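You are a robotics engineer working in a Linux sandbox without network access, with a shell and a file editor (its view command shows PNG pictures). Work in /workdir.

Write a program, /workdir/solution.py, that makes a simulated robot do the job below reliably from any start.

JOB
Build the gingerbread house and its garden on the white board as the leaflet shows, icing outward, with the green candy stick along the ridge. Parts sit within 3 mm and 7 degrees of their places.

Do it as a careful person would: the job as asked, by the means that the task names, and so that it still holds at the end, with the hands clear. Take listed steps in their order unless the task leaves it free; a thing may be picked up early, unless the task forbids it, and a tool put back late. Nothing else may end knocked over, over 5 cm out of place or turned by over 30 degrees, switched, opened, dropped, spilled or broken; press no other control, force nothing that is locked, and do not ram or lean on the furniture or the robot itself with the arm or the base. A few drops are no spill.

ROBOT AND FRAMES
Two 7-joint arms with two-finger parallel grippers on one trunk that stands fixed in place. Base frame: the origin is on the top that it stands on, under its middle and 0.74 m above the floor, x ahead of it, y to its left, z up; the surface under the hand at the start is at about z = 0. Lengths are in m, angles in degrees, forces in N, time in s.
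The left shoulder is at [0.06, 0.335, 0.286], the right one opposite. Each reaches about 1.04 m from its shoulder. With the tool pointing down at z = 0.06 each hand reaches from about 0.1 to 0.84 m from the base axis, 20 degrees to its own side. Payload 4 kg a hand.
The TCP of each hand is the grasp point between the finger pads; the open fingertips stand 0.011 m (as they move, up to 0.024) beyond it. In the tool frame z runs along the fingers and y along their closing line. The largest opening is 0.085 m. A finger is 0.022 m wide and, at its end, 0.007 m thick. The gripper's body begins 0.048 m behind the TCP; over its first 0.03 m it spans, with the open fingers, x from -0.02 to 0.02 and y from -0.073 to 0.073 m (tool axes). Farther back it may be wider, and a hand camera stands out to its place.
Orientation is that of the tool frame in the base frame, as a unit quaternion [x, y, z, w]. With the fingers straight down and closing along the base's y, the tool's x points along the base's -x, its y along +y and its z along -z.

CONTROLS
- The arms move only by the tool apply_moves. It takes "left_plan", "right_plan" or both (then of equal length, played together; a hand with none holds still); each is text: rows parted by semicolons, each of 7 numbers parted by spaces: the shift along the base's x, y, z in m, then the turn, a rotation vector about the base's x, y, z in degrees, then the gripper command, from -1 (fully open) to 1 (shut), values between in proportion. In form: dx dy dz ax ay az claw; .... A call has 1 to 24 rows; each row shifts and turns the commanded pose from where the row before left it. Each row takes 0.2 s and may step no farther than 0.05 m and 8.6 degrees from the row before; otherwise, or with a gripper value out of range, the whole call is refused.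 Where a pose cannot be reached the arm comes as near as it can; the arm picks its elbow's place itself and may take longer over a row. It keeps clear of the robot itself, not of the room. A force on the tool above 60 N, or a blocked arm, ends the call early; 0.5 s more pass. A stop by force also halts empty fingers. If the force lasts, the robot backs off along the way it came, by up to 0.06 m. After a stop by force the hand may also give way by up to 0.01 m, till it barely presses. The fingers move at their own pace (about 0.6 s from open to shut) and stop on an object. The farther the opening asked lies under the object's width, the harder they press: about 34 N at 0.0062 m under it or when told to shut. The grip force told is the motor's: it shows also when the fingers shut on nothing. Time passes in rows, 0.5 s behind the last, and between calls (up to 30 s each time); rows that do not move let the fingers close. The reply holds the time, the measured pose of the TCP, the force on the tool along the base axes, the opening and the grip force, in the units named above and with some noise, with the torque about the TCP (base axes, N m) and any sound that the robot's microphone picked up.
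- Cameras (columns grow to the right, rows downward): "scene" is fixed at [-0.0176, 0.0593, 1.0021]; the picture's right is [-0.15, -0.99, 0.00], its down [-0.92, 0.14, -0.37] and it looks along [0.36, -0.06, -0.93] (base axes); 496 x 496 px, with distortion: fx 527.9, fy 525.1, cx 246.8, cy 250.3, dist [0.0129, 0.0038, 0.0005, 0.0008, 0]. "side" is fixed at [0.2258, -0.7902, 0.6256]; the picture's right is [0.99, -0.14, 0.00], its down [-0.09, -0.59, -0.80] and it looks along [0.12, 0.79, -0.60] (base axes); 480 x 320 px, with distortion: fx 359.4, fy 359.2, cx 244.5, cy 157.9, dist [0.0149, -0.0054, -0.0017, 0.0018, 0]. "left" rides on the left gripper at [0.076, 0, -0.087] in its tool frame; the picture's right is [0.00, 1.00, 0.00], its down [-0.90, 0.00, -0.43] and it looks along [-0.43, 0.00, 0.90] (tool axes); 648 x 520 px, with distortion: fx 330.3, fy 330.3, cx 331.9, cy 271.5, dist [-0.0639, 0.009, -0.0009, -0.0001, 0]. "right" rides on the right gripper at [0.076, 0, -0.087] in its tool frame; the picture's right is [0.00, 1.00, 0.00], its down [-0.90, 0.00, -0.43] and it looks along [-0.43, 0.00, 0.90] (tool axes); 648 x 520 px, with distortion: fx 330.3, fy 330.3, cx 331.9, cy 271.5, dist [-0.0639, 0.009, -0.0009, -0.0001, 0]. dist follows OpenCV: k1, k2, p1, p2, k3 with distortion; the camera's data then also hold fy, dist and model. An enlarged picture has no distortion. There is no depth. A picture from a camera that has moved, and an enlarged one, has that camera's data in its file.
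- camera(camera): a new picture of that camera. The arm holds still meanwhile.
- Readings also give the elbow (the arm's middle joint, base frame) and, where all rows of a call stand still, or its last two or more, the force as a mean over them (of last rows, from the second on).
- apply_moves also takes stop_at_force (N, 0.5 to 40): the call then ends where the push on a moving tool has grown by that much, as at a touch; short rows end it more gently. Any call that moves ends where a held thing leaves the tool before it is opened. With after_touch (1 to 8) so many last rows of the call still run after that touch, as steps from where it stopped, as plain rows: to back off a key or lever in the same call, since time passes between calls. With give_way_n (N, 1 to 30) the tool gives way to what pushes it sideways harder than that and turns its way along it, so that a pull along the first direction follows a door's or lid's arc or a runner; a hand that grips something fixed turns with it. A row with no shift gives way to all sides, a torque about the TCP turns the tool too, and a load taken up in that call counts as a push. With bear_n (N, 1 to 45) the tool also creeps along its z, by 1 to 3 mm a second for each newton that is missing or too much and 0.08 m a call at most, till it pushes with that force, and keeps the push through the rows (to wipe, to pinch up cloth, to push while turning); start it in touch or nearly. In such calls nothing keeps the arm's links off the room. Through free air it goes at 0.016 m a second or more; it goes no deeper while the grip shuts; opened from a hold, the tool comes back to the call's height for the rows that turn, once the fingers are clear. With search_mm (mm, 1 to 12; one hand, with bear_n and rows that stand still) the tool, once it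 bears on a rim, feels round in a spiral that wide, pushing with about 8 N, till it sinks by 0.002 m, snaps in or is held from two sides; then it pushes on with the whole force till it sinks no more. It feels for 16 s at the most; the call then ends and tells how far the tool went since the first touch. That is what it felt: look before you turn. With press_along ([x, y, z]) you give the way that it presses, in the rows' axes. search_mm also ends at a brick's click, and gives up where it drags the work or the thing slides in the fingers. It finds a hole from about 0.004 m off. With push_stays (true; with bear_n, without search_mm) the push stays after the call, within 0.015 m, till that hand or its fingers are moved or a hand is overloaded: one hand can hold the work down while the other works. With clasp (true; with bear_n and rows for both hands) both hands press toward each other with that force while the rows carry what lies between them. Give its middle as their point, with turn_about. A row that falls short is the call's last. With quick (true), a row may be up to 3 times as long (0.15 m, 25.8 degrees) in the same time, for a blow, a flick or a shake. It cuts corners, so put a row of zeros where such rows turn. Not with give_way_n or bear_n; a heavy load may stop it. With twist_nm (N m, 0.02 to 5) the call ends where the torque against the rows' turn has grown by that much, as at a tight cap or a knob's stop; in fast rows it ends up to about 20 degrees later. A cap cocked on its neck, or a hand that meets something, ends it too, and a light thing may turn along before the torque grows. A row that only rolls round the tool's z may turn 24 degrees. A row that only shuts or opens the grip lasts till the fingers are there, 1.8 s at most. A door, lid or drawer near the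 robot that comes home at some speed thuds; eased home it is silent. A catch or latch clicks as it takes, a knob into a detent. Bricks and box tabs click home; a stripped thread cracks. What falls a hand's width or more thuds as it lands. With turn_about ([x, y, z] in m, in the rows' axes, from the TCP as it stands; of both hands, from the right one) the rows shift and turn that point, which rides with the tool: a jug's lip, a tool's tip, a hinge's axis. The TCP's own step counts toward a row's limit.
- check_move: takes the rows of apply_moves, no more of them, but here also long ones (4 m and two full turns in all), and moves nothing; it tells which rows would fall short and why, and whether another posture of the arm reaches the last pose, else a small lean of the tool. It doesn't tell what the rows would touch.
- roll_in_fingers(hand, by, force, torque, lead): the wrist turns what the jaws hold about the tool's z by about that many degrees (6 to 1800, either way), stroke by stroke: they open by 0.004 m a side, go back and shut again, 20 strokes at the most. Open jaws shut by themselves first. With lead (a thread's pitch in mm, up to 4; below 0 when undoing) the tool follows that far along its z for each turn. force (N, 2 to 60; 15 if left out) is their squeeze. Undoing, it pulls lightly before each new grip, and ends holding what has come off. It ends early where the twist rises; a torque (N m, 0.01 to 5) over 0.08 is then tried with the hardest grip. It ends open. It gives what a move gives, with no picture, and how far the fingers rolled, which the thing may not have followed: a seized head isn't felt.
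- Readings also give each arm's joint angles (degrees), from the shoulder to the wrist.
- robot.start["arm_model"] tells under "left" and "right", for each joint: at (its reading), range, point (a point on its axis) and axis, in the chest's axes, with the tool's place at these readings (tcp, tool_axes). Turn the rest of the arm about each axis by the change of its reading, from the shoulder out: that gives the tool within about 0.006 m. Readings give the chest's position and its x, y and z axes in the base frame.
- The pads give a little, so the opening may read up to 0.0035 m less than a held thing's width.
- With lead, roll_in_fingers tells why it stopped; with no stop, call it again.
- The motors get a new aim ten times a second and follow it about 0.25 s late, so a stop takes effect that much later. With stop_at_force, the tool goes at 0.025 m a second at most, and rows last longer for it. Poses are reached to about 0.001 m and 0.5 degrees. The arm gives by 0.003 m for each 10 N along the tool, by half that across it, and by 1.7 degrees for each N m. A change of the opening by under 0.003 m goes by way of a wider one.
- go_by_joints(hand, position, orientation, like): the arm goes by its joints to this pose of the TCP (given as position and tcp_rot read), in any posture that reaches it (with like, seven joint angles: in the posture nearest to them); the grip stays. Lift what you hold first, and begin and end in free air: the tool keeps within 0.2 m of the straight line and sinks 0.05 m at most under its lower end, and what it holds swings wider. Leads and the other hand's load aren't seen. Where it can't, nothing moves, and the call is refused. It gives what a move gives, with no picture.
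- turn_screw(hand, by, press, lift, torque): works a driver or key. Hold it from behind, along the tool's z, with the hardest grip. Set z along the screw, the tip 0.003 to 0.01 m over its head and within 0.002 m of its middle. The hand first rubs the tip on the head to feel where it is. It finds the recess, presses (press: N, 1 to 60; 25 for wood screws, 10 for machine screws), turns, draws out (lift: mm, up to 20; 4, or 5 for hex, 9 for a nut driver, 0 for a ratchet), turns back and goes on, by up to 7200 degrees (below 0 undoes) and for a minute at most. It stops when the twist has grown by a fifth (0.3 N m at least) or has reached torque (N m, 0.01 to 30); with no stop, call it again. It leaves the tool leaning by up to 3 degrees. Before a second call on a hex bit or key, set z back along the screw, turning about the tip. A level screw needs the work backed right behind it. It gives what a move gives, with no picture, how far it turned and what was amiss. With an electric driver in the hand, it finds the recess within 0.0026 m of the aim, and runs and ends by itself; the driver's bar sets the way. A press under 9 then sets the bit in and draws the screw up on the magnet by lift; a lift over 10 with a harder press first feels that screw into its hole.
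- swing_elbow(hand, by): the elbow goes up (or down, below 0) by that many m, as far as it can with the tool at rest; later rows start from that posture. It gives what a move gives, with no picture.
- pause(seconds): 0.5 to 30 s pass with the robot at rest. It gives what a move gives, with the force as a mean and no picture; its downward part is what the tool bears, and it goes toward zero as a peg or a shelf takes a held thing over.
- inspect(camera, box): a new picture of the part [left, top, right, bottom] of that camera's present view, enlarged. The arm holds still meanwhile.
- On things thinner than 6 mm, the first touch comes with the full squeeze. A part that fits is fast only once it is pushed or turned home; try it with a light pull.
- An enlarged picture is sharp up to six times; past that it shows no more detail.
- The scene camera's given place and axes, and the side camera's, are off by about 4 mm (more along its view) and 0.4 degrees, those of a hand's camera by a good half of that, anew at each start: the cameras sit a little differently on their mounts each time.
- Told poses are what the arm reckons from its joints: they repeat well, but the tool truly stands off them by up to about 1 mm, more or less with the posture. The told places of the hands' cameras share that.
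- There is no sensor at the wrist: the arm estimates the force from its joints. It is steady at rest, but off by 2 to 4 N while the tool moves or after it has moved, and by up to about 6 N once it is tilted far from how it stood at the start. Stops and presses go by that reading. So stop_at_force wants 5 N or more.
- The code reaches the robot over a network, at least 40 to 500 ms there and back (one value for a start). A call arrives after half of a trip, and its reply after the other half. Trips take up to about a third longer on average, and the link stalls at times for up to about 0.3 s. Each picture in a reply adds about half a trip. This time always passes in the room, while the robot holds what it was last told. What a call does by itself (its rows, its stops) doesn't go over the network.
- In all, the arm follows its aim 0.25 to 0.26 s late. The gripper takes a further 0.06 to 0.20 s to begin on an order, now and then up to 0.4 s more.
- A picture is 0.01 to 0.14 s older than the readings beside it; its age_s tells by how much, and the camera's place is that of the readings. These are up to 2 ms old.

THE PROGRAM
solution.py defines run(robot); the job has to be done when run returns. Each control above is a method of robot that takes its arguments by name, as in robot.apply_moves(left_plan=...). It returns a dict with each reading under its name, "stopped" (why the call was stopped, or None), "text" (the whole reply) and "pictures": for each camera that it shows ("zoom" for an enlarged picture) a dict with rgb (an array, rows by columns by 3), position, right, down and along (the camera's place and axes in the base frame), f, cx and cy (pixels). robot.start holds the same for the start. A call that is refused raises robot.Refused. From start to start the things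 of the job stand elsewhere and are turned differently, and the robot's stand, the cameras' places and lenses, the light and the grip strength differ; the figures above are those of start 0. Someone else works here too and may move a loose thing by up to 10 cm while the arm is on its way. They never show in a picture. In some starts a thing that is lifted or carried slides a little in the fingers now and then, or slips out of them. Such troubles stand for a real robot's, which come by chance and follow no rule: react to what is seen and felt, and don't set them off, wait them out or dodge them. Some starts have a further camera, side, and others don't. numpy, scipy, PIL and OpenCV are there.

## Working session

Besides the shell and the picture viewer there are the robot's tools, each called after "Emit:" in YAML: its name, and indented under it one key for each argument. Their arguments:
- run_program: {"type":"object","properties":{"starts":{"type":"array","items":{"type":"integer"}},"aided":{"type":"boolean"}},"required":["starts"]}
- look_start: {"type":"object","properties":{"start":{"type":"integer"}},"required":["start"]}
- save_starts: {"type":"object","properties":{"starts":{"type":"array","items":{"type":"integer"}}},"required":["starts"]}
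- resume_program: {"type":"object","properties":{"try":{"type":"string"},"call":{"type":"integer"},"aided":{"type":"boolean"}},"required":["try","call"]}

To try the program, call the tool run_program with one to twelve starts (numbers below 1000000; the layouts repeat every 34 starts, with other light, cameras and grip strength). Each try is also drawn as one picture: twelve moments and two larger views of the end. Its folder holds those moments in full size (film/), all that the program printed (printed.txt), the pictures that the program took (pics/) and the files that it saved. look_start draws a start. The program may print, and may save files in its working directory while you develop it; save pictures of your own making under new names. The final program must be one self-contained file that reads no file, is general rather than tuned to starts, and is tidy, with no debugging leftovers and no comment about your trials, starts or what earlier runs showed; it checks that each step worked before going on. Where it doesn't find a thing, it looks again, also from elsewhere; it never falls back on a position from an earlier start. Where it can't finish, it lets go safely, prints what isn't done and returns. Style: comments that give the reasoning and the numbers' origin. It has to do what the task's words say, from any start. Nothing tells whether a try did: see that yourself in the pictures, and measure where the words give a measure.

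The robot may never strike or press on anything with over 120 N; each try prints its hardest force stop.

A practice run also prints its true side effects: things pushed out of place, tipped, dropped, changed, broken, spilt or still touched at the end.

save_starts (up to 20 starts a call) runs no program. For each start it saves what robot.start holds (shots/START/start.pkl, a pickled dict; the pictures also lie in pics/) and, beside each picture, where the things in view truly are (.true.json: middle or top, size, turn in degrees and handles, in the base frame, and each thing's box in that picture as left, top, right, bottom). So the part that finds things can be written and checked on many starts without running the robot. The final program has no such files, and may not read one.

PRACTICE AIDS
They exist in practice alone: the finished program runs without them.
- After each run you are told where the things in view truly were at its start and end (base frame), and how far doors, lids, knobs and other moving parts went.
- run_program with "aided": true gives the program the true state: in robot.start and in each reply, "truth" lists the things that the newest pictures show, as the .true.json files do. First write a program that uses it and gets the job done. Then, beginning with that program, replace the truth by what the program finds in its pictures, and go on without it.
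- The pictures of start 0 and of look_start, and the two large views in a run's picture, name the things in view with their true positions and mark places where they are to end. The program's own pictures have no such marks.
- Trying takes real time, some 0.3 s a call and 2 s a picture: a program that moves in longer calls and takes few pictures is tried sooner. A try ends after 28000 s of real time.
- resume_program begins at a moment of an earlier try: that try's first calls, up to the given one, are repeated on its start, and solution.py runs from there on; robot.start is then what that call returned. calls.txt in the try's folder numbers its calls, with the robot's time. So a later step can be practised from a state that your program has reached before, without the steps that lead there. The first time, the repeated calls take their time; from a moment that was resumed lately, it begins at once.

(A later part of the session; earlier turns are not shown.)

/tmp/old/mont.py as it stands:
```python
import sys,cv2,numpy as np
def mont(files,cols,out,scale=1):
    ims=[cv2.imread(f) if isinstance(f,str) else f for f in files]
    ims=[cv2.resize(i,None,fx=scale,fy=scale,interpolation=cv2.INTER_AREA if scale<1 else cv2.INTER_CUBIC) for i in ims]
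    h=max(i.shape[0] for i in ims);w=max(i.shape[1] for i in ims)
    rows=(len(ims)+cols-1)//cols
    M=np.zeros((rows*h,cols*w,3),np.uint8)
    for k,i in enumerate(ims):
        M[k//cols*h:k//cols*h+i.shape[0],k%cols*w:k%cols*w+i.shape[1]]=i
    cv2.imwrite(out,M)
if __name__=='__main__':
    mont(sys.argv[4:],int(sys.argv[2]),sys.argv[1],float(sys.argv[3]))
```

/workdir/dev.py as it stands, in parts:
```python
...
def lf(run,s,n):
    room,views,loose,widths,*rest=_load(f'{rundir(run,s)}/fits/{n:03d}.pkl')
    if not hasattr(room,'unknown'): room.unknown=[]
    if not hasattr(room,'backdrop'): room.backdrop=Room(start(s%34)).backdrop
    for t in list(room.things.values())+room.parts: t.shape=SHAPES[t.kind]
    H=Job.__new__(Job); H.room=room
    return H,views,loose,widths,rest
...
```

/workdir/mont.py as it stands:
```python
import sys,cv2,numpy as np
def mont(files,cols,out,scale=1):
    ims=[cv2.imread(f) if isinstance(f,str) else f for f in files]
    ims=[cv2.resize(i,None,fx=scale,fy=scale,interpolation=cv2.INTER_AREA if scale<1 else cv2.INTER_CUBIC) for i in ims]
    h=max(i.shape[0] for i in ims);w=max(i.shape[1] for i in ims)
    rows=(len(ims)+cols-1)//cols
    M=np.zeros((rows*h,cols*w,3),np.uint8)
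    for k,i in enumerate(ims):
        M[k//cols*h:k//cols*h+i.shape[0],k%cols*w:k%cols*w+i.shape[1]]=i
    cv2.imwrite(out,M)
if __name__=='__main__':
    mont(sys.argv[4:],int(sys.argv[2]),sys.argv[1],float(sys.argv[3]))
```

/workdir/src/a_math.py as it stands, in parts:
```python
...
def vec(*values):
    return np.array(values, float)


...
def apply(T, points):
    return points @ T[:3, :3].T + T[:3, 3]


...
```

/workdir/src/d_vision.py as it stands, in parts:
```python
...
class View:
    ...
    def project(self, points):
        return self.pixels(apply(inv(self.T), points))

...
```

```bash
cd /workdir; awk '$1>=425' runs/037_start113/out.txt | cut -c1-200; echo; awk '$1>=405' runs/037_start122/out.txt | cut -c1-200
```

```text
 425   696 f149  held 0.97 206 0.9 7.4 False
 430   701 f149   line [2.2 0.  0. ] [-0.2 -0.9 -0.1]
 432   703 f149  in 13.9 [  2.1   1.  -14.    0.1  -0.1  -0.2]
 432   703 f150  held 0.89 204 0.9 8.8 False
 434   705 f151  held 0.79 211 0.4 4.5 False
 439   710 f151   line [-1.1  1.9  0. ] [ 0.4 -0.3 -1.1]
 441   712 f151  in 13.4 [ -1.7   2.7 -13.5   0.5  -0.1  -0.1]
 441   712 f152  held 0.85 177 0.5 1.6 False
 443   714 f153  held 0.72 209 0.5 3.0 False
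 448   719 f153   line [-1.1 -1.9  0. ] [-0.2 -0.3  0.5]
 450   721 f153  in 12.8 [ -1.3  -1.4 -12.8  -0.1   0.   -0.1]
 450   721 f154  held 0.79 192 0.5 2.4 False
 452   723 f155  held 0.79 210 0.6 2.5 False
 457   728 f155   line [ 2.2 -0.   0. ] [0.3 0.9 0.4]
 459   730 f155  in 12.4 [  3.    1.8 -12.4  -0.1   0.1  -0. ]
 459   730 f156  held 0.79 207 0.7 7.7 False
 461   732 f157  held 0.81 206 0.5 3.4 False
 464   735 f157   line [-1.1  1.9  0. ] [-0.3  0.2 -0. ]
 466   737 f157  in 12.2 [ -1.9   2.4 -12.2   0.   -0.1   0.2]
 466   737 f158  held 0.78 191 0.3 5.8 False
 468   739 f159  held 0.78 207 0.6 5.5 False
 473   745 f159   line [-1.1 -1.9  0. ] [-0.  -0.2 -1.1]
 475   746 f159  in 11.8 [ -1.1  -1.5 -11.7  -0.    0.2  -0.2]
 475   746 f160  held 0.76 203 0.4 7.7 False
 477   749 f161  held 0.86 203 0.7 9.5 False
 482   754 f161   line [4.2 0.  0. ] [-0.4  0.4 -0.2]
 484   756 f161  in 10.3 [  4.3   1.2 -10.4   0.3  -0.3   0.2]
 484   756 f162  held 0.76 190 0.7 10.8 False
 486   758 f163  held 0.87 192 0.4 11.2 True
 486   758 f163 !! left cane: it has slid in the fingers
 490   764 f164   fingers [  0.94 173.55]
 490   764 f165   refit cane 0.96 252 [-16.2  -0.1  -2.2   0.  -15.3   0.6]
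 490   764 f166   refit cane 0.97 247 [ 0.  -0.   0.  -0.  -0.   0.1]
 490   764 f167   refit cane 0.97 251 [ 0.   0.1  0.1 -0.1  0.  -0.3]
 490   764 f167  measured [ -5.6  -0.1  -2.7  -0.1 -15.2   0.4]
 490   764 f167 !! left cane: no arm can take it to its place
 494   779 f167 over board 0.94 0.94 [1. 1.]
 494   779 f167 over large rack 1.0 1.0 [4. 0.]
 494   779 f167 over small rack 0.99 0.99 [3. 0.]
 494   779 f167 over leaflet 1.0 0.69 [54.  1.]
 494   779 f167 !! left cane: no arm can take it to its place
 497   798 f168  held 0.85 167 1.4 5.0 False
 502   803 f168   line [0 0 0] [ 0.1  0.2 -0. ]
 504   804 f168  in -1.1 [-0.2 -0.7  1.1  0.  -0.2  0.1]
 504   804 f169  held 0.83 169 1.4 5.0 False
 514   829 f170   refit cane 0.06 440 [ 1.3  1.7  5.9 -2.1  2.9  3.7]
 514   829 f171   refit cane 0.05 455 [-1.6 -0.2 -1.4  0.1  0.1  2.1]
 514   829 f172   refit cane 0.07 473 [ 1.   0.7 -0.6  0.6 -2.4 -1.8]
 521   850 f173   refit cane 0.04 700 [-0.4  0.6  6.7 -1.6  0.8  1.3]
 521   850 f174   refit cane 0.05 713 [-1.4 -0.2 -1.2  0.2  0.9  1.8]
 521   850 f175   refit cane 0.08 714 [-3.2 -1.8  9.1  8.1 -4.7  1.4]
 521   850 f175 putting the cane down: it isn't where it was let go
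 523   856 f175 not done: left cane, right cane, lollipop
 523   856 f175 real 1388 cpu 101

 408   767 f168   refit board 1.0 218 [ 2.  -0.3  1.6 -0.1 -0.  -0.6]
 408   767 f169   refit board 1.0 215 [-0.1 -0.  -0.2  0.  -0.  -0. ]
 408   767 f170  held 1.0 101 0.4 0.2 False
 413   773 f170   line [0 0 0] [ 0.2 -0.2  0.5]
 415   775 f170  in -0.7 [-0.4 -0.5  0.6  0.  -0.3  0.3]
 415   775 f171  held 1.0 73 0.2 0.1 False
 418   779 f172   refit board 0.96 380 [ 0.7 -0.3 -0.3 -0.3  0.1 -0. ]
 418   779 f173   refit fence 1.0 156 [ 0.   0.   0.  -0.2  0.  -0.4]
 418   779 f173  verify 1 [ 0.   0.1  0.  -0.2  0.  -0.4]
 418   779 f173  verify 1 [ 0.   0.1  0.  -0.2  0.  -0.4]
 418   779 f173 plan left cane 1.4 [('leave', 'left', 'left cane')] 30.4 [ 0.   -0.34 -0.94] [11.  2. 54.]
 428   810 f174   refit small rack 1.0 1172 [-0.8 -0.2  0.1  0.1 -0.2  0.3]
 428   810 f175   refit small rack 1.0 1172 [ 0.1 -0.  -0.   0.   0.   0. ]
 428   810 f176   refit cane 1.0 200 [-0.1 -0.2  0.   0.2  0.9  3.7]
 430   816 f176  at [ 0.3 -0.4 -0.5 -0.  -0.   0. ]
 431   817 f176  grip 30.4 24.4 29.9 16.6
 436   827 f177   refit board 1.0 502 [-1.7 -0.1 -0.2 -0.1  0.   0.4]
 436   827 f178   refit board 1.0 505 [ 0.1 -0.1  0.3  0.1 -0.   0.1]
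 436   827 f179  held 0.95 209 0.3 1.6 False
 439   832 f179   line [0 0 0] [-0.3  0.1 -0.5]
 441   835 f179  in 0.4 [ 0.   0.1 -0.4 -0.  -0.   0.1]
 441   835 f180  held 0.93 157 0.4 2.9 False
 444   839 f181   refit board 0.99 591 [-0.4  0.1 -0.2  0.   0.1 -0.1]
 444   839 f182   refit cane 0.97 193 [-0.4 -0.  -0.  -1.4 -2.5 -0.5]
 444   839 f182  verify 1 [-2.2  1.1 -0.5 -1.4 -2.5 -0.5]
 444   839 f182  verify 1 [-2.2  1.1 -0.5 -1.4 -2.5 -0.5]
 444   839 f182 plan right cane 2.0 [('leave', 'left', 'right cane')] 30.4 [ 0.    0.09 -1.  ] [11. -4. 55.]
 449   850 f183   refit small rack 1.0 1068 [ 0.2  0.1  0.2 -0.2 -0.2  0.1]
 449   850 f184   refit small rack 1.0 1068 [ 0.   0.   0.  -0.1 -0.   0. ]
 449   850 f185   refit cane 1.0 176 [ 0.  -0.1 -0.  -0.1 -0.6 -3. ]
 451   855 f185  at [ 0.1  0.7 -0.7  0.4 -0.2 -0. ]
 452   857 f185  grip 30.4 24.4 29.9 16.4
 457   870 f186   refit board 0.98 544 [ 0.3  0.4 -0.2 -0.1  0.   0. ]
 457   870 f187   refit board 0.97 551 [-0.  -0.1  0.   0.  -0.   0. ]
 457   870 f188  held 0.75 182 1.2 3.1 False
 462   876 f188   line [0 0 0] [-0.1 -0.4  0.4]
 464   879 f188  in 0.6 [ 0.8 -0.1 -0.4  0.4  0.5  0.1]
 464   879 f189  held 0.76 152 1.1 7.3 False
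 467   882 f190   refit board 0.98 589 [-0.2  0.2 -0.4  0.   0.1 -0.1]
 467   882 f191   refit cane 0.81 179 [ 0.2 -0.   0.  -0.3  2.5 17.5]
 467   882 f191  verify 1 [ 1.4  3.7 -0.5 -0.3  2.5 17.5]
 471   894 f192   refit board 1.0 190 [-0.3 -0.6  0.2 -0.1  0.  -0.3]
 471   894 f193   refit cane 0.86 245 [-2.6  0.2  2.2  0.2  5.6 14.9]
 471   894 f194   refit cane 0.86 251 [-2.6 -0.  -7.7  0.1  5.7 15. ]
 471   894 f195   refit cane 0.45 383 [ 1.7  0.6  0.9  5.7 -0.6 -4.7]
 471   894 f195  verify 2 [ 0.9  3.3  1.   0.1  5.7 15. ]
 471   894 f195 !! right cane: no arm can take it to its place
 477   908 f195 over board 0.9 0.9 [2. 0.]
 477   908 f195 over large rack 1.0 1.0 [2. 0.]
 477   908 f195 over small rack 1.0 1.0 [3. 0.]
 477   908 f195 over leaflet 0.39 1.0 [58.  2.]
 477   908 f195 !! right cane: no arm can take it to its place
 477   908 f195 not done: right cane, lollipop
 477   908 f195 real 1369 cpu 91
```

```bash
cd /workdir; for s in 104 107 110 113 116 119 122 123 128 130 132 135; do echo "== $s"; awk '/plan (left|right) cane/{p=1} /plan lollipop/{p=0} p' runs/037_start$s/out.txt | grep -v "refit board\|refit small\|over " | awk '{ $2=""; print }' | sed 's/  */ /g; s/\[ /[/g' | cut -c1-130 | awk '/ line /{next} {print}' | awk '/ plan /{n=0} {n++; if (n<=8 || /verify|!!/) print}' | uniq; done | cut -c1-120
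```

```text
== 104
309 f114 plan left cane 1.1 [('leave', 'right', 'left cane')] 30.4 [0. -0.34 -0.94] [11. 2. 54.]
313 f117 refit cane 1.0 198 [-0.1 -0.2 0. 0.2 0.9 4.2]
315 f117 at [0.8 -0.3 0. 0.1 0.2 -0.1]
316 f117 grip 30.4 24.4 30.0 19.2
320 f120 held 0.94 211 0.2 0.9 False
327 f120 in 1.2 [-0.5 -0.1 -1.2 0.2 -0. 0.2]
327 f121 held 0.92 165 0.2 2.8 False
330 f123 refit cane 0.93 189 [-0.4 -0. -0. -2.1 -2.3 1. ]
330 f123 verify 1 [-2. 1.3 -0.5 -2.1 -2.3 1. ]
330 f123 plan right cane 1.7 [('leave', 'left', 'right cane')] 30.4 [0. 0.17 -0.98] [11. -3. 54.]
339 f126 refit cane 0.98 199 [0. -0.1 -0. -0.1 -0.8 -3.5]
341 f126 at [0.4 0.5 0.3 0.2 -0.1 0. ]
342 f126 grip 30.4 24.4 30.0 19.7
347 f129 held 0.86 208 0.4 1.5 False
354 f129 in 0.8 [-0.5 0.3 -0.8 0.1 -0.4 0.3]
354 f130 held 0.89 149 0.4 2.7 False
357 f132 refit cane 0.8 200 [0.2 -0. -0. -1.5 3.2 1.6]
364 f136 verify 2 [1.5 0.1 0.7 -1.5 5.3 2.1]
== 107
323 f124 plan left cane 1.2 [('leave', 'left', 'left cane')] 30.4 [0. -0.34 -0.94] [11. 2. 54.]
327 f127 refit cane 1.0 101 [-0. -0. -0. 0.4 -0.3 0.4]
329 f127 at [0.3 0.4 0.1 0.1 -0.4 -0.3]
330 f127 grip 30.4 24.4 30.0 18.3
334 f130 held 0.68 128 0.4 6.0 False
339 f130 in 0.4 [0. 0.3 -0.3 0. 0.1 0.1]
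339 f131 held 0.85 90 0.4 9.3 False
342 f133 refit cane 0.9 99 [-0.1 -0.1 -0. 1.2 -2.6 -9.5]
342 f133 verify 1 [-1.8 1. -0.5 1.2 -2.6 -9.5]
346 f135 verify 2 [-2. -1.2 0.4 -3. -3.1 -8.8]
346 f135 plan left cane 1.2 [('leave', 'left', 'left cane')] 30.4 [0. -0.17 -0.98] [11. 3. 54.]
350 f137 refit cane 0.81 198 [0.1 -0.1 0. -0. 0.1 -0.7]
352 f137 at [-0.2 -0.2 0.3 0.3 -0.3 -0.1]
353 f137 grip 30.4 24.4 30.0 18.5
357 f140 held 0.91 201 0.7 8.0 False
362 f140 in 15.1 [0.1 -0.1 -15.1 -0. -0.1 -0.2]
362 f141 held 0.8 200 0.6 8.2 False
364 f142 held 0.92 200 0.7 8.2 False
413 f154 !! left cane: it slipped out of the fingers
427 f190 !! left cane: no arm can take it to its place
== 110
330 f128 plan left cane 1.4 [('leave', 'left', 'left cane')] 30.4 [0. -0.34 -0.94] [11. 2. 54.]
339 f131 refit cane 1.0 97 [-0. -0. -0. 0.4 -0.6 -0.1]
341 f131 at [-0.6 -0.1 0.3 -0. -0.3 0.3]
342 f131 grip 30.4 24.4 29.9 28.0
347 f134 held 0.76 103 1.1 5.9 False
354 f134 in 14.6 [0.2 0.1 -14.7 0.2 -0.2 0.1]
354 f135 held 0.56 88 0.5 4.2 True
356 f135 !! left cane: it didn't go in
360 f139 plan left cane 2.5 [('leave', 'left', 'a hole of the small rack'), ('take', 'left', 'a hole of the small rack')
364 f142 held 0.95 104 0.3 0.4 False
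369 f142 in 0.6 [-1.3 -1.1 -0.6 0.1 -0.2 -0.1]
369 f143 held 0.88 91 0.2 2.6 False
372 f145 refit cane 1.0 103 [-0.1 0. -0. -2. -0.9 5.3]
372 f145 verify 1 [-1.4 0.7 -0.4 -2. -0.9 5.3]
372 f145 plan left cane 1.0 [('leave', 'left', 'left cane')] 30.4 [0. -0.34 -0.94] [11. 2. 54.]
376 f148 refit cane 1.0 102 [0. 0. -0. -0.1 -0. 0.3]
378 f148 at [0.1 0.4 0.4 -0.2 -0.1 0. ]
379 f148 grip 30.4 24.4 29.9 25.7
383 f151 held 0.72 104 0.7 1.4 False
388 f151 in 0.9 [-0.1 0.3 -0.8 -0.2 0.1 -0.1]
388 f152 held 0.83 90 0.2 3.5 False
391 f154 refit cane 1.0 111 [-0.1 -0.1 -0. -0. -2. 0.5]
391 f154 verify 1 [-1.4 -0.1 -0.4 -0. -2. 0.5]
391 f154 plan right cane 1.5 [('leave', 'right', 'right cane')] 30.4 [0. 0.17 -0.98] [11. -3. 54.]
399 f157 refit cane 1.0 116 [-0.1 -0.1 -0. 0.3 -0.2 0.5]
401 f157 at [0.7 0.4 0.4 0. 0.1 0.4]
402 f157 grip 30.4 24.4 29.9 25.3
406 f160 held 0.87 105 0.8 2.5 False
413 f160 in 0.5 [0.2 0.2 -0.5 -0.2 0.1 0.1]
413 f161 held 0.93 81 0.6 2.7 False
416 f163 refit cane 0.8 120 [0.1 -0. -0. 0.8 3.2 -1.1]
420 f165 verify 2 [2. -2.4 -0.3 -2. 5. -2.3]
== 113
379 f131 plan left cane 2.1 [('leave', 'left', 'left cane')] 30.4 [0. -0.17 -0.98] [11. 3. 54.]
384 f134 refit cane 1.0 194 [-0.1 -0.1 0. 0.1 0.5 2.3]
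386 f134 at [-1. -0.2 -0.5 -0. 0.1 0. ]
387 f134 grip 30.4 24.4 30.0 15.4
392 f137 held 0.9 194 1.1 4.6 False
399 f137 in 0.7 [-0.1 0.1 -0.7 0.1 0.1 -0.3]
399 f138 held 0.87 148 0.9 4.5 False
402 f140 refit cane 0.87 198 [0.1 -0.1 -0. -1.1 -2.9 -9.4]
402 f140 verify 1 [-1.7 2.6 -0.6 -1.1 -2.9 -9.4]
406 f142 verify 2 [-0.8 0.7 0.2 -3.3 -5.5 -11.5]
406 f142 plan left cane 2.2 [('leave', 'left', 'left cane')] 30.4 [0. -0.17 -0.98] [11. 3. 54.]
411 f144 refit cane 0.85 201 [-0.3 0. -0. -0.4 0.4 1.4]
413 f144 at [-0.7 0. 0.1 0.2 -0.4 0.1]
414 f144 grip 30.4 24.4 30.0 15.7
418 f147 held 0.95 204 0.8 6.8 False
423 f147 in 14.3 [0.3 0.4 -14.3 -0.1 0.2 0.4]
423 f148 held 0.86 206 0.8 7.5 False
425 f149 held 0.97 206 0.9 7.4 False
486 f163 !! left cane: it has slid in the fingers
490 f167 !! left cane: no arm can take it to its place
494 f167 !! left cane: no arm can take it to its place
== 116
329 f124 plan left cane 1.5 [('leave', 'left', 'left cane')] 30.4 [0. -0.34 -0.94] [11. 2. 54.]
338 f127 refit cane 1.0 99 [-0. -0. -0. 0.3 -0.1 0.5]
340 f127 at [0.2 0.2 -1.5 -0.1 0. -0.3]
341 f127 grip 30.4 24.4 30.0 16.8
346 f130 held 0.79 129 1.0 3.7 False
351 f130 in 1.2 [0.6 0.1 -1.2 0.3 0.1 0.1]
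351 f131 held 0.84 98 0.6 3.0 False
354 f133 refit cane 1.0 111 [-0.1 0. -0. -0.7 -2.2 1.6]
354 f133 verify 1 [-1.6 0.2 -0.5 -0.7 -2.2 1.6]
354 f133 plan right cane 2.5 [('leave', 'right', 'right cane')] 30.4 [0. 0.09 -1. ] [11. -4. 55.]
362 f136 refit cane 0.98 142 [-0.1 -0.1 -0. 0.2 0. 0.5]
364 f136 at [0.1 -0.2 0.1 -0.2 -0.2 -0.2]
365 f136 grip 30.4 24.4 30.0 16.0
369 f139 held 0.98 121 1.0 3.3 False
376 f139 in 1.4 [0.5 0.9 -1.4 -0.3 -0.3 -0. ]
376 f140 held 0.9 93 0.9 4.7 False
379 f142 refit cane 0.85 116 [0.1 -0. -0. 0.5 3. -2.7]
379 f142 verify 1 [2.2 -1. -0.6 0.5 3. -2.7]
== 119
327 f129 plan left cane 1.3 [('leave', 'left', 'left cane')] 30.4 [0. -0.34 -0.94] [11. 2. 54.]
331 f132 refit cane 1.0 97 [-0. -0. -0. 0.2 -0.1 0.6]
333 f132 at [0.6 0.5 0.2 -0.4 -0.2 -0. ]
334 f132 grip 30.4 24.4 30.0 16.4
339 f135 held 0.7 125 0.8 2.4 False
346 f135 in 1.3 [-0.8 0.3 -1.3 0.2 0.1 0.1]
346 f136 held 0.91 92 0.3 4.0 False
349 f138 refit cane 0.97 103 [-0.1 -0. -0. -0.1 -2.4 0.7]
349 f138 verify 1 [-1.7 -0.1 -0.5 -0.1 -2.4 0.7]
349 f138 plan right cane 2.3 [('leave', 'right', 'right cane')] 30.4 [0. 0.09 -1. ] [11. -4. 55.]
358 f141 refit cane 1.0 135 [-0.1 -0.2 -0. 0.2 0.3 1.3]
360 f141 at [-0.3 0.5 0.3 0.4 0.1 -0.2]
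361 f141 grip 30.4 24.4 30.0 17.2
365 f144 held 0.98 126 1.2 3.0 False
372 f144 in 1.2 [-0.4 -0.3 -1.2 -0.3 0.1 -0.1]
372 f145 held 1.0 72 0.7 1.2 False
375 f147 refit cane 0.93 123 [0.1 -0.1 0. 1. 2.6 -2.9]
375 f147 verify 1 [1.8 -1.4 -0.5 1. 2.6 -2.9]
== 122
418 f173 plan left cane 1.4 [('leave', 'left', 'left cane')] 30.4 [0. -0.34 -0.94] [11. 2. 54.]
428 f176 refit cane 1.0 200 [-0.1 -0.2 0. 0.2 0.9 3.7]
430 f176 at [0.3 -0.4 -0.5 -0. -0. 0. ]
431 f176 grip 30.4 24.4 29.9 16.6
436 f179 held 0.95 209 0.3 1.6 False
441 f179 in 0.4 [0. 0.1 -0.4 -0. -0. 0.1]
441 f180 held 0.93 157 0.4 2.9 False
444 f182 refit cane 0.97 193 [-0.4 -0. -0. -1.4 -2.5 -0.5]
444 f182 verify 1 [-2.2 1.1 -0.5 -1.4 -2.5 -0.5]
444 f182 plan right cane 2.0 [('leave', 'left', 'right cane')] 30.4 [0. 0.09 -1. ] [11. -4. 55.]
449 f185 refit cane 1.0 176 [0. -0.1 -0. -0.1 -0.6 -3. ]
451 f185 at [0.1 0.7 -0.7 0.4 -0.2 -0. ]
452 f185 grip 30.4 24.4 29.9 16.4
457 f188 held 0.75 182 1.2 3.1 False
464 f188 in 0.6 [0.8 -0.1 -0.4 0.4 0.5 0.1]
464 f189 held 0.76 152 1.1 7.3 False
467 f191 refit cane 0.81 179 [0.2 -0. 0. -0.3 2.5 17.5]
467 f191 verify 1 [1.4 3.7 -0.5 -0.3 2.5 17.5]
471 f195 verify 2 [0.9 3.3 1. 0.1 5.7 15. ]
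471 f195 !! right cane: no arm can take it to its place
477 f195 !! right cane: no arm can take it to its place
== 123
349 f125 plan left cane 1.1 [('leave', 'left', 'left cane')] 30.4 [0. -0.34 -0.94] [11. 2. 54.]
353 f128 refit cane 1.0 93 [-0. -0. -0. 0.1 -0.3 0.3]
355 f128 at [-0.1 0.3 1.2 -0.1 -0.2 0.1]
356 f128 grip 30.4 24.4 30.0 18.0
361 f131 held 0.73 133 0.9 2.2 False
368 f131 in 1.4 [-0.4 0.2 -1.3 0.1 -0. -0.2]
368 f132 held 0.88 111 0.7 2.5 False
371 f134 refit cane 1.0 94 [-0.1 -0.1 -0. 0.4 -2.8 1.9]
371 f134 verify 1 [-2.1 -0.7 -0.6 0.4 -2.8 1.9]
371 f134 plan right cane 1.2 [('leave', 'right', 'right cane')] 30.4 [0. 0.34 -0.94] [11. -2. 54.]
378 f137 refit cane 1.0 197 [0. 0. 0. -0.1 -0.9 -3.9]
380 f137 at [-0.2 0.5 -0.1 0.2 0.2 0.1]
381 f137 grip 30.4 24.4 30.0 17.6
386 f140 held 0.9 209 0.4 1.8 False
391 f140 in 1.5 [-0.1 -0.4 -1.5 0.1 -0. 0.1]
391 f141 held 0.91 145 0.2 2.3 False
394 f143 refit cane 0.92 196 [0.3 -0. 0. -1.4 2.7 0.8]
394 f143 verify 1 [2.1 1.2 -0.6 -1.4 2.7 0.8]
== 128
342 f124 plan left cane 1.2 [('leave', 'left', 'left cane')] 30.4 [0. -0.17 -0.98] [11. 3. 54.]
346 f127 refit cane 1.0 119 [0. -0. -0. 0.1 -0.2 -0.5]
348 f127 at [0.3 -0.1 0.1 -0.1 0.2 0.2]
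349 f127 grip 30.4 24.4 30.0 20.1
354 f130 held 0.86 113 1.1 1.5 False
359 f130 in 1.4 [0.3 0. -1.3 -0. 0.5 0. ]
359 f131 held 0.93 82 0.9 2.4 False
362 f133 refit cane 0.85 119 [-0.1 -0. -0. 1.4 -3. 0. ]
362 f133 verify 1 [-2.2 -1. -0.7 1.4 -3. 0. ]
362 f133 plan right cane 2.6 [('leave', 'right', 'right cane')] 30.4 [0. 0.17 -0.98] [11. -3. 54.]
370 f136 refit cane 1.0 117 [-0.1 -0.2 -0. 0.1 -0.1 -0.1]
372 f136 at [-0.5 -0.5 -0.8 0. 0.3 0.3]
373 f136 grip 30.4 24.4 30.0 21.2
377 f139 held 0.86 121 0.9 2.4 False
384 f139 in 1.3 [-0.2 0.4 -1.4 0.2 -0.1 -0.1]
384 f140 held 0.98 84 0.8 2.8 False
387 f142 refit cane 0.83 119 [0.1 -0. -0. 1. 2.4 0.3]
387 f142 verify 1 [1.7 -0.6 -0.5 1. 2.4 0.3]
== 130
336 f123 plan left cane 1.4 [('leave', 'left', 'left cane')] 30.4 [0. -0.34 -0.94] [11. 2. 54.]
341 f126 refit cane 1.0 91 [-0. -0. -0. 0.2 -0.1 0.5]
343 f126 at [-0.3 0.5 0.3 -0.1 0.1 -0.1]
344 f126 grip 30.4 24.4 30.0 22.4
349 f129 held 0.79 134 1.0 2.4 False
356 f129 in 1.2 [0.5 0.4 -1.2 -0.1 0.4 0. ]
356 f130 held 0.9 109 0.8 4.3 False
359 f132 refit cane 1.0 102 [-0.1 -0.1 -0. 0.6 -3.1 0.3]
359 f132 verify 1 [-2.3 -0.5 -0.7 0.6 -3.1 0.3]
359 f132 plan right cane 3.5 [('leave', 'right', 'right cane')] 30.4 [0. 0.09 -1. ] [11. -4. 55.]
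367 f135 refit cane 1.0 137 [-0.1 -0.2 -0. 0.1 -0. 0.4]
369 f135 at [-0. 0.5 -0.4 0.1 0. 0. ]
370 f135 grip 30.4 24.4 30.0 22.6
376 f138 held 0.94 122 0.0 7.2 False
383 f138 in 0.6 [0.7 -0.4 -0.5 -0.3 0. -0.1]
383 f139 held 0.83 97 0.9 4.9 False
386 f141 refit cane 0.77 128 [0.1 -0. 0. 2.1 3.2 -11.9]
394 f145 verify 2 [1. -7.8 0.6 -5.3 1.2 -16.1]
394 f145 plan right cane 1.3 [('leave', 'left', 'right cane')] 30.4 [0. 0.34 -0.94] [11. -2. 54.]
398 f147 refit cane 0.92 188 [0.1 -0. -0. -0.3 -0.3 -2.2]
400 f147 at [-0.1 0.3 0.5 0. 0.2 -0.2]
401 f147 grip 30.4 24.4 30.4 23.4
405 f150 held 0.93 202 0.8 7.2 False
410 f150 in 14.4 [-0.6 0.4 -14.3 -0.3 -0.1 -0.1]
410 f151 held 0.86 189 0.3 2.0 False
412 f152 held 0.89 202 0.7 7.0 False
484 f171 verify 1 [2. -0.6 -0.5 -1. 2.4 -6.1]
491 f173 verify 2 [0.8 -1.1 0.2 -0.3 5.2 -2. ]
== 132
344 f154 plan left cane 1.2 [('leave', 'left', 'left cane')] 30.4 [0. -0.34 -0.94] [11. 2. 54.]
348 f157 refit cane 1.0 202 [-0.1 -0.2 0. 0.1 1. 4. ]
350 f157 at [0.5 -0.7 0.3 0. -0. -0.2]
351 f157 grip 30.4 24.4 30.0 19.6
356 f160 held 0.85 225 1.0 2.7 False
361 f160 in 1.1 [0. 0.4 -1.1 0.1 0.1 -0.3]
361 f161 held 0.89 170 0.5 3.7 False
364 f163 refit cane 0.92 193 [-0.3 0.1 -0. -1.7 -0.1 5.1]
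364 f163 verify 1 [-0.5 0.3 -0.1 -1.7 -0.1 5.1]
364 f163 plan right cane 1.7 [('leave', 'left', 'right cane')] 30.4 [0. 0.09 -1. ] [11. -4. 55.]
368 f166 refit cane 1.0 187 [0. -0.1 -0. -0.2 -0.6 -2.9]
370 f166 at [0.5 0.1 0.6 0.2 0. 0.4]
371 f166 grip 30.4 24.4 30.0 16.7
375 f169 held 0.8 211 0.7 2.1 False
380 f169 in 0.3 [-0.1 -0.1 -0.2 -0.2 -0.3 0.3]
380 f170 held 0.88 149 0.4 6.5 False
383 f172 refit cane 0.8 191 [0. 0. 0. -1.7 3.1 0.4]
383 f172 verify 1 [2.2 1.3 -0.7 -1.7 3.1 0.4]
== 135
308 f116 plan left cane 1.0 [('leave', 'left', 'left cane')] 30.4 [0. -0.34 -0.94] [11. 2. 54.]
312 f119 refit cane 1.0 99 [-0. -0. -0. 0.2 -0.3 0.1]
314 f119 at [-0.2 -0.1 0.8 -0. -0. 0.3]
315 f119 grip 30.4 24.4 30.1 10.8
319 f122 held 0.79 113 0.9 2.1 False
326 f122 in 1.1 [-1. -0.2 -1.1 0.3 -0.1 -0.2]
326 f123 held 0.85 93 0.5 2.0 False
329 f125 refit cane 0.97 100 [-0.1 -0. -0. 0.4 -1.9 1.4]
329 f125 verify 1 [-1.4 -0.6 -0.4 0.4 -1.9 1.4]
329 f125 plan right cane 1.5 [('leave', 'right', 'right cane')] 30.4 [0. 0.17 -0.98] [11. -3. 54.]
336 f128 refit cane 1.0 196 [0.1 -0.4 0. 0.1 -0.7 -2.7]
338 f128 at [0.2 0.5 -0. -0.2 -0. 0.1]
339 f128 grip 30.4 24.4 30.1 11.0
344 f131 held 0.86 209 0.9 2.4 False
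351 f131 in 1.4 [-0.4 -0.9 -1.4 0. 0.1 -0.2]
351 f132 held 0.91 154 0.5 3.5 False
354 f134 refit cane 0.85 205 [0.2 -0. -0. -1.2 3.1 0.4]
354 f134 verify 1 [2.4 0.9 -0.7 -1.2 3.1 0.4]
```

```bash
cd /workdir; cat raw.py; python raw.py m.png 4 37:122:185:200,200,460,460 37:122:188:200,200,460,460 37:122:189:200,200,460,460 37:122:191:200,150,460,410 37:107:127:200,200,460,460 37:107:130:200,200,460,460 37:107:131:200,200,460,460 37:107:133:200,150,460,410
```

```text
"""raw.py out cols run:start:fit[:x0,y0,x1,y1] ... : plain pictures of fits"""
from dev import *
ims=[]
for a in sys.argv[3:]:
    p=a.split(':'); H,views,*_=lf(int(p[0]),int(p[1]),int(p[2])); im=views[0].rgb[:,:,::-1].astype(np.uint8)
    x0,y0,x1,y1=map(int,p[3].split(',')) if len(p)>3 else (180,120,480,420)
    w=1400//int(sys.argv[2]); im=cv2.resize(im[y0:y1,x0:x1],(w,w*(y1-y0)//(x1-x0)),interpolation=cv2.INTER_CUBIC)
    cv2.putText(im,':'.join(p[1:3]),(5,20),0,0.6,(255,255,0),2); ims.append(im)
c=int(sys.argv[2]); h=max(i.shape[0] for i in ims); ims=[cv2.copyMakeBorder(i,0,h-i.shape[0],0,0,0) for i in ims]
ims+=[ims[0]*0]*(-len(ims)%c)
cv2.imwrite(sys.argv[1],np.vstack([np.hstack(ims[k:k+c]) for k in range(0,len(ims),c)]))
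```

View /workdir/m.png

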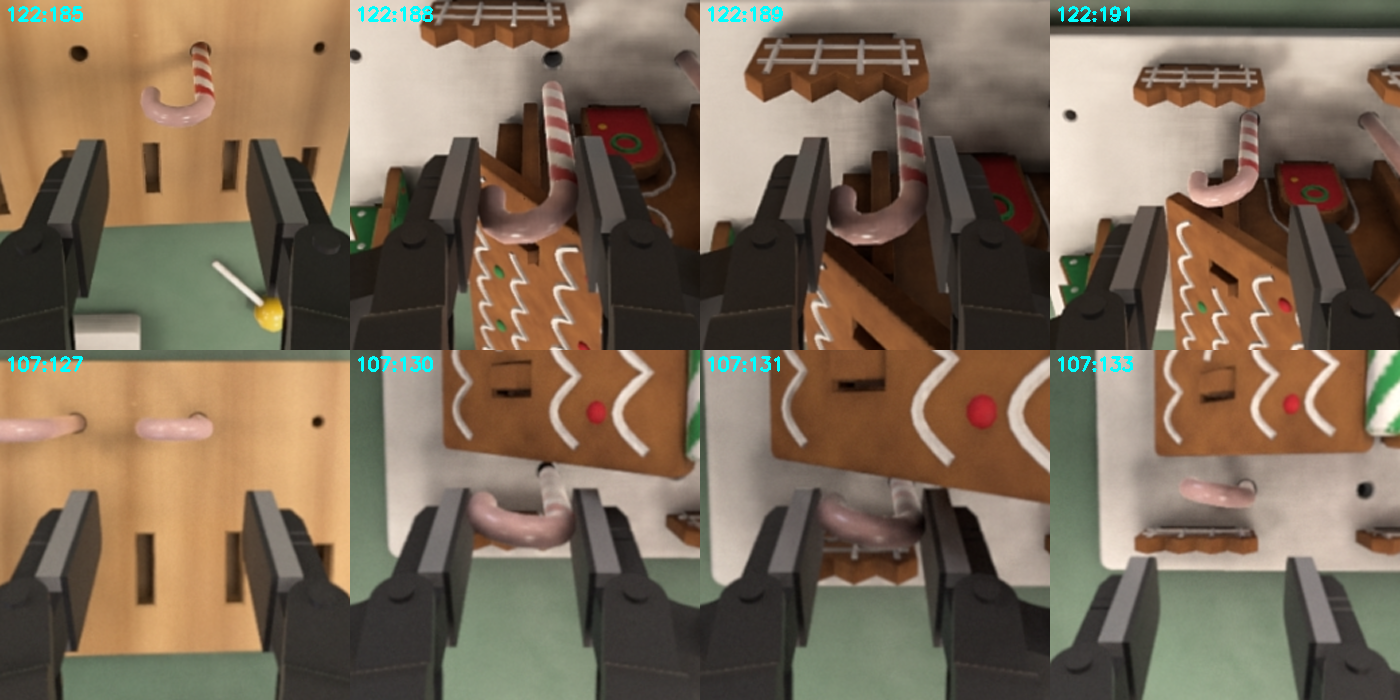

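```bash
cd /workdir; cat src/d_vision.py | sed -n 60,246p
```

```text
def render(view, bodies):
    """For each pixel: one over the depth, the number of the body (-1: the table) and its material.

    bodies are pairs of a shape and its pose in the camera's frame.
    """
    width, height = view.size.astype(int)
    nearness = np.zeros((height, width), np.float32)
    which, material = np.full((height, width), -1, np.int16), np.zeros((height, width), np.int8)
    us = ((np.arange(width) - view.centre[0]) / view.f).astype(np.float32)
    vs = ((np.arange(height) - view.centre[1]) / view.f).astype(np.float32)
    for number, (shape, T) in enumerate(bodies):
        normals = shape.normals @ T[:3, :3].T
        offsets = shape.offsets + normals @ T[:3, 3]
        for i in np.flatnonzero(offsets < -1e-3):
            loops = [np.clip(view.pixels(c), -2e4, 2e4) for c in (clipped(apply(T, p)) for p in shape.faces[i][0])
                     if len(c)]
            if not loops:
                continue
            x0, y0 = np.maximum(np.floor(loops[0].min(0)), 0).astype(int)
            x1, y1 = np.minimum(np.ceil(loops[0].max(0)) + 1, view.size).astype(int)
            if x1 <= x0 or y1 <= y0:
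                continue
            mask = np.zeros((y1 - y0, x1 - x0), np.uint8)
            cv2.fillPoly(mask, [np.round((p - (x0, y0)) * 16).astype(np.int32) for p in loops], 1, shift=4)
            a, b, c = normals[i] / offsets[i]
            depths = np.maximum(apply(T, shape.faces[i][0][0])[:, 2], 15)
            near = np.clip(a * us[x0:x1] + b * vs[y0:y1, None] + c, 1 / depths.max(), 1 / depths.min())
            area = np.s_[y0:y1, x0:x1]
            front = (mask > 0) & (near > nearness[area])
            nearness[area][front], which[area][front], material[area][front] = near[front], number, shape.materials[i]
    return nearness, which, material


# Differences of log colour don't depend on exposure or colour cast. Brightness counts least, since
# shadows change it as much as materials do.
FEATURES = vec((1, -1, 0), (0, 0.6, -0.6), (0.12, 0.17, 0.06))
SIGNATURES = np.log(np.array([(3 * colours)[:3] for colours in COLOURS.values()]) + 8.0) @ FEATURES.T


class Edges:
    """Points on the visible edges of some bodies, and the colour steps found near each in a picture."""

    def __init__(self, view, bodies, tracked, reach):
        self.view = view
        nearness, which, material = render(view, bodies)
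        parts = [(np.full(len(p[0]), k), *p) for k in tracked for p in [self.outline(view, *bodies[k])]]
        body, points, ways, marks = (np.concatenate(column) for column in zip(*parts))
        poses = np.array([T for _, T in bodies])[body]
        seen = np.einsum("nij,nj->ni", poses[:, :3, :3], points) + poses[:, :3, 3]
        pixels = view.pixels(seen)
        along = unit(view.pixels(seen + 0.1 * np.einsum("nij,nj->ni", poses[:, :3, :3], ways)) - pixels)
        normals = np.c_[-along[:, 1], along[:, 0]]
        keep = view.inside(pixels, 5) & (seen[:, 2] > 20)
        body, points, marks, seen, pixels, normals = (a[keep] for a in (body, points, marks, seen, pixels, normals))

        # What the drawing shows on the two sides tells whether an edge is visible, and how it should look.
        sides = [tuple(np.round(pixels + s * normals).astype(int).T[::-1]) for s in (-2.5, 2.5)]
        slack = 3 + 8 * seen[:, 2] / view.f
        hidden = [(nearness[s] > 1 / np.maximum(seen[:, 2] - np.where(which[s] == body, 3 * slack, slack), 1))
                  for s in sides]
        own = [which[s] == body for s in sides]
        beyond = ~view.on_table(pixels)  # past the table's edges, any colour may show
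        before, after = (np.where(beyond & (which[s] < 0), MATERIALS.index("room"), material[s]) for s in sides)
        keep = ~hidden[0] & ~hidden[1] & np.where(marks, own[0] & own[1], own[0] | own[1])
        self.body, self.points, self.normals = body[keep], points[keep], normals[keep]
        self.pixels, self.scale = pixels[keep], seen[keep, 2] / view.f
        # An opening is darker than what surrounds it, in the same hue.
        contrast = (SIGNATURES[after][:, None] - SIGNATURES[before][:, :, None]).reshape(-1, 9, 3)
        self.contrast = np.where(marks[:, None, None], (0, 0, 0.25), contrast)[keep]
        self.distinct = (np.linalg.norm(self.contrast, axis=2).max(1) > 0.05) & (marks | (before != after))[keep]
        self.search(reach)

    @staticmethod
    def outline(view, shape, T):
        """Points every 5 pixels on creases, silhouettes and marks, with the edges' directions."""
        eye = inv(T)[:3, 3]
        facing = (shape.normals @ eye > shape.offsets)[shape.edge_faces]
        edges = shape.edges[(facing[:, 0] != facing[:, 1]) | (facing[:, 0] & shape.sharp)]
        count = len(edges)
        edges = np.concatenate([edges] + [np.stack([m, np.roll(m, -1, 0)], 1) for m in shape.marks])
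        ends = np.clip(view.pixels(apply(T, edges)), -2000, 2600)
        lengths = np.linalg.norm(ends[:, 1] - ends[:, 0], axis=1)
        counts = np.where(lengths > 1.5, np.ceil(lengths / 5), 0).astype(int)
        edge = np.repeat(np.arange(len(edges)), counts)
        part = (np.arange(len(edge)) - np.repeat(np.cumsum(counts) - counts, counts) + 0.5) / counts[edge]
        ways = edges[edge, 1] - edges[edge, 0]
        return edges[edge, 0] + part[:, None] * ways, unit(ways), edge >= count

    def search(self, reach):
        """The peaks of the expected colour step along each normal: their offsets (pixels) and merits."""
        self.offsets = self.merits = np.zeros((len(self.pixels), 1))
        if not len(self.pixels):
            return
        span = int(np.clip(reach / np.median(self.scale), 3, 70)) + 4
        steps = np.arange(-span, span + 1.0)
        line = self.pixels[:, None] + steps[:, None] * self.normals[:, None]
        along = np.c_[self.normals[:, 1], -self.normals[:, 0]][:, None]
        profile = sum(self.view.colours(line + s * along) for s in (-1.2, 0, 1.2)) / 3
        slope = gaussian_filter1d(profile, 1.0, 1, order=1) / (gaussian_filter1d(profile, 3.0, 1) + 8) @ FEATURES.T
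        answer = np.where(self.distinct[:, None], (slope @ unit(self.contrast).transpose(0, 2, 1)).max(2),
                          np.abs(slope[..., 2]))
        a, b, c = answer[:, :-2], answer[:, 1:-1], answer[:, 2:]
        peak = (b > a) & (b >= c) & (b > 0.006)
        self.offsets = steps[1:-1] + np.where(peak, 0.5 * (c - a) / np.maximum(2 * b - a - c, 1e-9), 0)
        self.merits = np.where(peak, b ** 2 / (b ** 2 + 0.02 ** 2) * np.sqrt(np.abs(b) / b.max(1, keepdims=True)
                                                                             .clip(1e-6)), 0)

    def shifts(self, bodies):
        """How far (pixels) each point lies along its normal when the bodies have these poses."""
        poses = np.array([T for _, T in bodies])[self.body]
        seen = np.einsum("nij,nj->ni", poses[:, :3, :3], self.points) + poses[:, :3, 3]
        return ((self.view.pixels(seen) - self.pixels) * self.normals).sum(1)

    def match(self, shifts, width):
        """The likeliest peak for each point: its distance (mm) and its weight (0 to 1)."""
        misses = (self.offsets - shifts[:, None]) * self.scale[:, None]
        weights = self.merits * np.exp(-0.5 * (misses / np.hypot(width, 0.8 * self.scale)[:, None]) ** 2)
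        best = np.arange(len(shifts)), weights.argmax(1)
        return misses[best], weights[best]

    def votes(self, shifts, width):
        """Much the same weights, summed up for many sets of shifts (mm) at once."""
        places = np.arange(-60, 61) * width / 2
        misses = self.offsets * self.scale[:, None]
        table = np.zeros((len(misses), len(places)))
        point, peak = np.nonzero(self.merits)
        np.maximum.at(table, point, self.merits[point, peak, None]
                      * np.exp(-0.5 * ((misses[point, peak, None] - places) / width) ** 2))
        table *= (self.scale * np.where(self.distinct, 1, 0.3))[:, None]
        return table[np.arange(len(table)), np.clip(np.round(2 * shifts / width).astype(int) + 60, 0, 120)].sum(1)


class Fit:
    """Finds the numbers x for which drawn edges lie on the edges in the pictures.

    scene(x, k) gives the bodies in the frame of view k's camera; the first `tracked` of them are fitted,
    the others only hide things or lie behind them. sigma is how far each number is expected to be from 0.
    Each of the widths (mm) is one round, from coarse to fine. A round wider than 5 mm begins with a random
    search, so that it isn't caught by a wrong edge on the way.
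    """

    def __init__(self, views, scene, tracked, sigma, widths):
        sigma = np.array(sigma, float)
        self.x = np.zeros(len(sigma))
        for width in widths:
            self.edges = [Edges(v, scene(self.x, k), range(tracked), 2.5 * width) for k, v in enumerate(views)]

            def shifts(x):
                return [e.shifts(scene(x, k)) for k, e in enumerate(self.edges)]

            def in_mm(values):
                return np.concatenate([v * e.scale for v, e in zip(values, self.edges)])

            here = in_mm(shifts(self.x))
            J = np.array([(in_mm(shifts(self.x + 0.05 * d)) - here) / 0.05 for d in np.eye(len(sigma))]).T
            if width > 5:
                self.x, width = self.x + self.scatter(J, sigma), 2
            # Neighbouring points err together: 10 mm of edge count as one measurement of 0.25 mm.
            trust = np.concatenate([np.where(e.distinct, 1, 0.5) * 5 * e.scale / 10 / (0.25 ** 2 + (0.3 * e.scale) ** 2)
                                    for e in self.edges])
            for narrow in np.linspace(1, 0.5, 6):
                matches = [e.match(s, width * narrow) for e, s in zip(self.edges, shifts(self.x))]
                misses, weights = (np.concatenate(column) for column in zip(*matches))
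                W = J.T * (weights * trust)
                self.information = W @ J + np.diag(sigma ** -2.0)
                self.x = self.x + np.linalg.solve(self.information, W @ misses - self.x / sigma ** 2)
        self.matches = [e.match(s, 0.5) for e, s in zip(self.edges, shifts(self.x))]

    def scatter(self, J, sigma):
        """The step with the most votes; each round of tries is drawn round the best ones of the round before."""
        random, best = np.random.default_rng(0), np.zeros((1, len(sigma)))
        ends = np.cumsum([len(e.scale) for e in self.edges])[:-1]
        for spread, width in ((1.2, 2.0), (0.4, 1.5), (0.15, 1.0), (0.07, 1.0)):
            noise = random.normal(size=(1500, len(sigma))) * random.random((1500, 1)) ** 0.3
            tries = np.vstack([best, best[random.integers(len(best), size=1500)] + spread * sigma * noise])
            votes = sum(e.votes(s, width) for e, s in zip(self.edges, np.split(tries @ J.T, ends, 1)))
            best = tries[np.argsort(-votes * np.exp(-0.01 * ((tries / sigma) ** 2).sum(1)))[:25]]
        return best[0]

    def support(self, body=None):
        """The share of a body's distinct edges that the pictures confirm, and their length (mm)."""
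        found = length = 0.0
        for edges, (_, weights) in zip(self.edges, self.matches):
            lengths = 5 * edges.scale * edges.distinct * (body is None or edges.body == body)
            found, length = found + lengths @ (weights > 0.12), length + lengths.sum()
        return found / max(length, 1e-6), length
```

```bash
cd /workdir; export OMP_NUM_THREADS=1
cat > t77.py <<'P'
from dev import *
def zoomed(H,view,part,size=340,r=45):
    fit=H.fit([view],[(part,part.local,(1e-3,)*6)],(0.5,))
    e=fit.edges[0]; c=view.project(apply(part.T,vec(8,0,55))); R=r*view.f/apply(inv(view.T)@part.T,vec(8,0,55))[2]; k=size/(2*R)
    M=np.array([[k,0,-(c[0]-R)*k],[0,k,-(c[1]-R)*k]]); im=cv2.warpAffine(view.rgb[:,:,::-1].astype(np.uint8),M,(size,size),flags=cv2.INTER_CUBIC)
    for p in e.pixels: cv2.circle(im,tuple(np.round((M[:,:2]@p+M[:,2])*16).astype(int)),20,(0,255,0),-1,cv2.LINE_AA,4)
    return im
if __name__=='__main__':
    ims=[]
    for a in sys.argv[1:]:
        s,n=map(int,a.split(':')); H,views,loose,w,rest=lf(37,s,n); ims.append(zoomed(H,views[0],loose[0][0],460,30))
    cv2.imwrite('m.png',np.vstack([np.hstack(ims[k:k+3]) for k in range(0,len(ims),3)]))
P
python t77.py 122:176 104:117 123:137 135:128 128:136 119:141
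```

```text
(no output)
```

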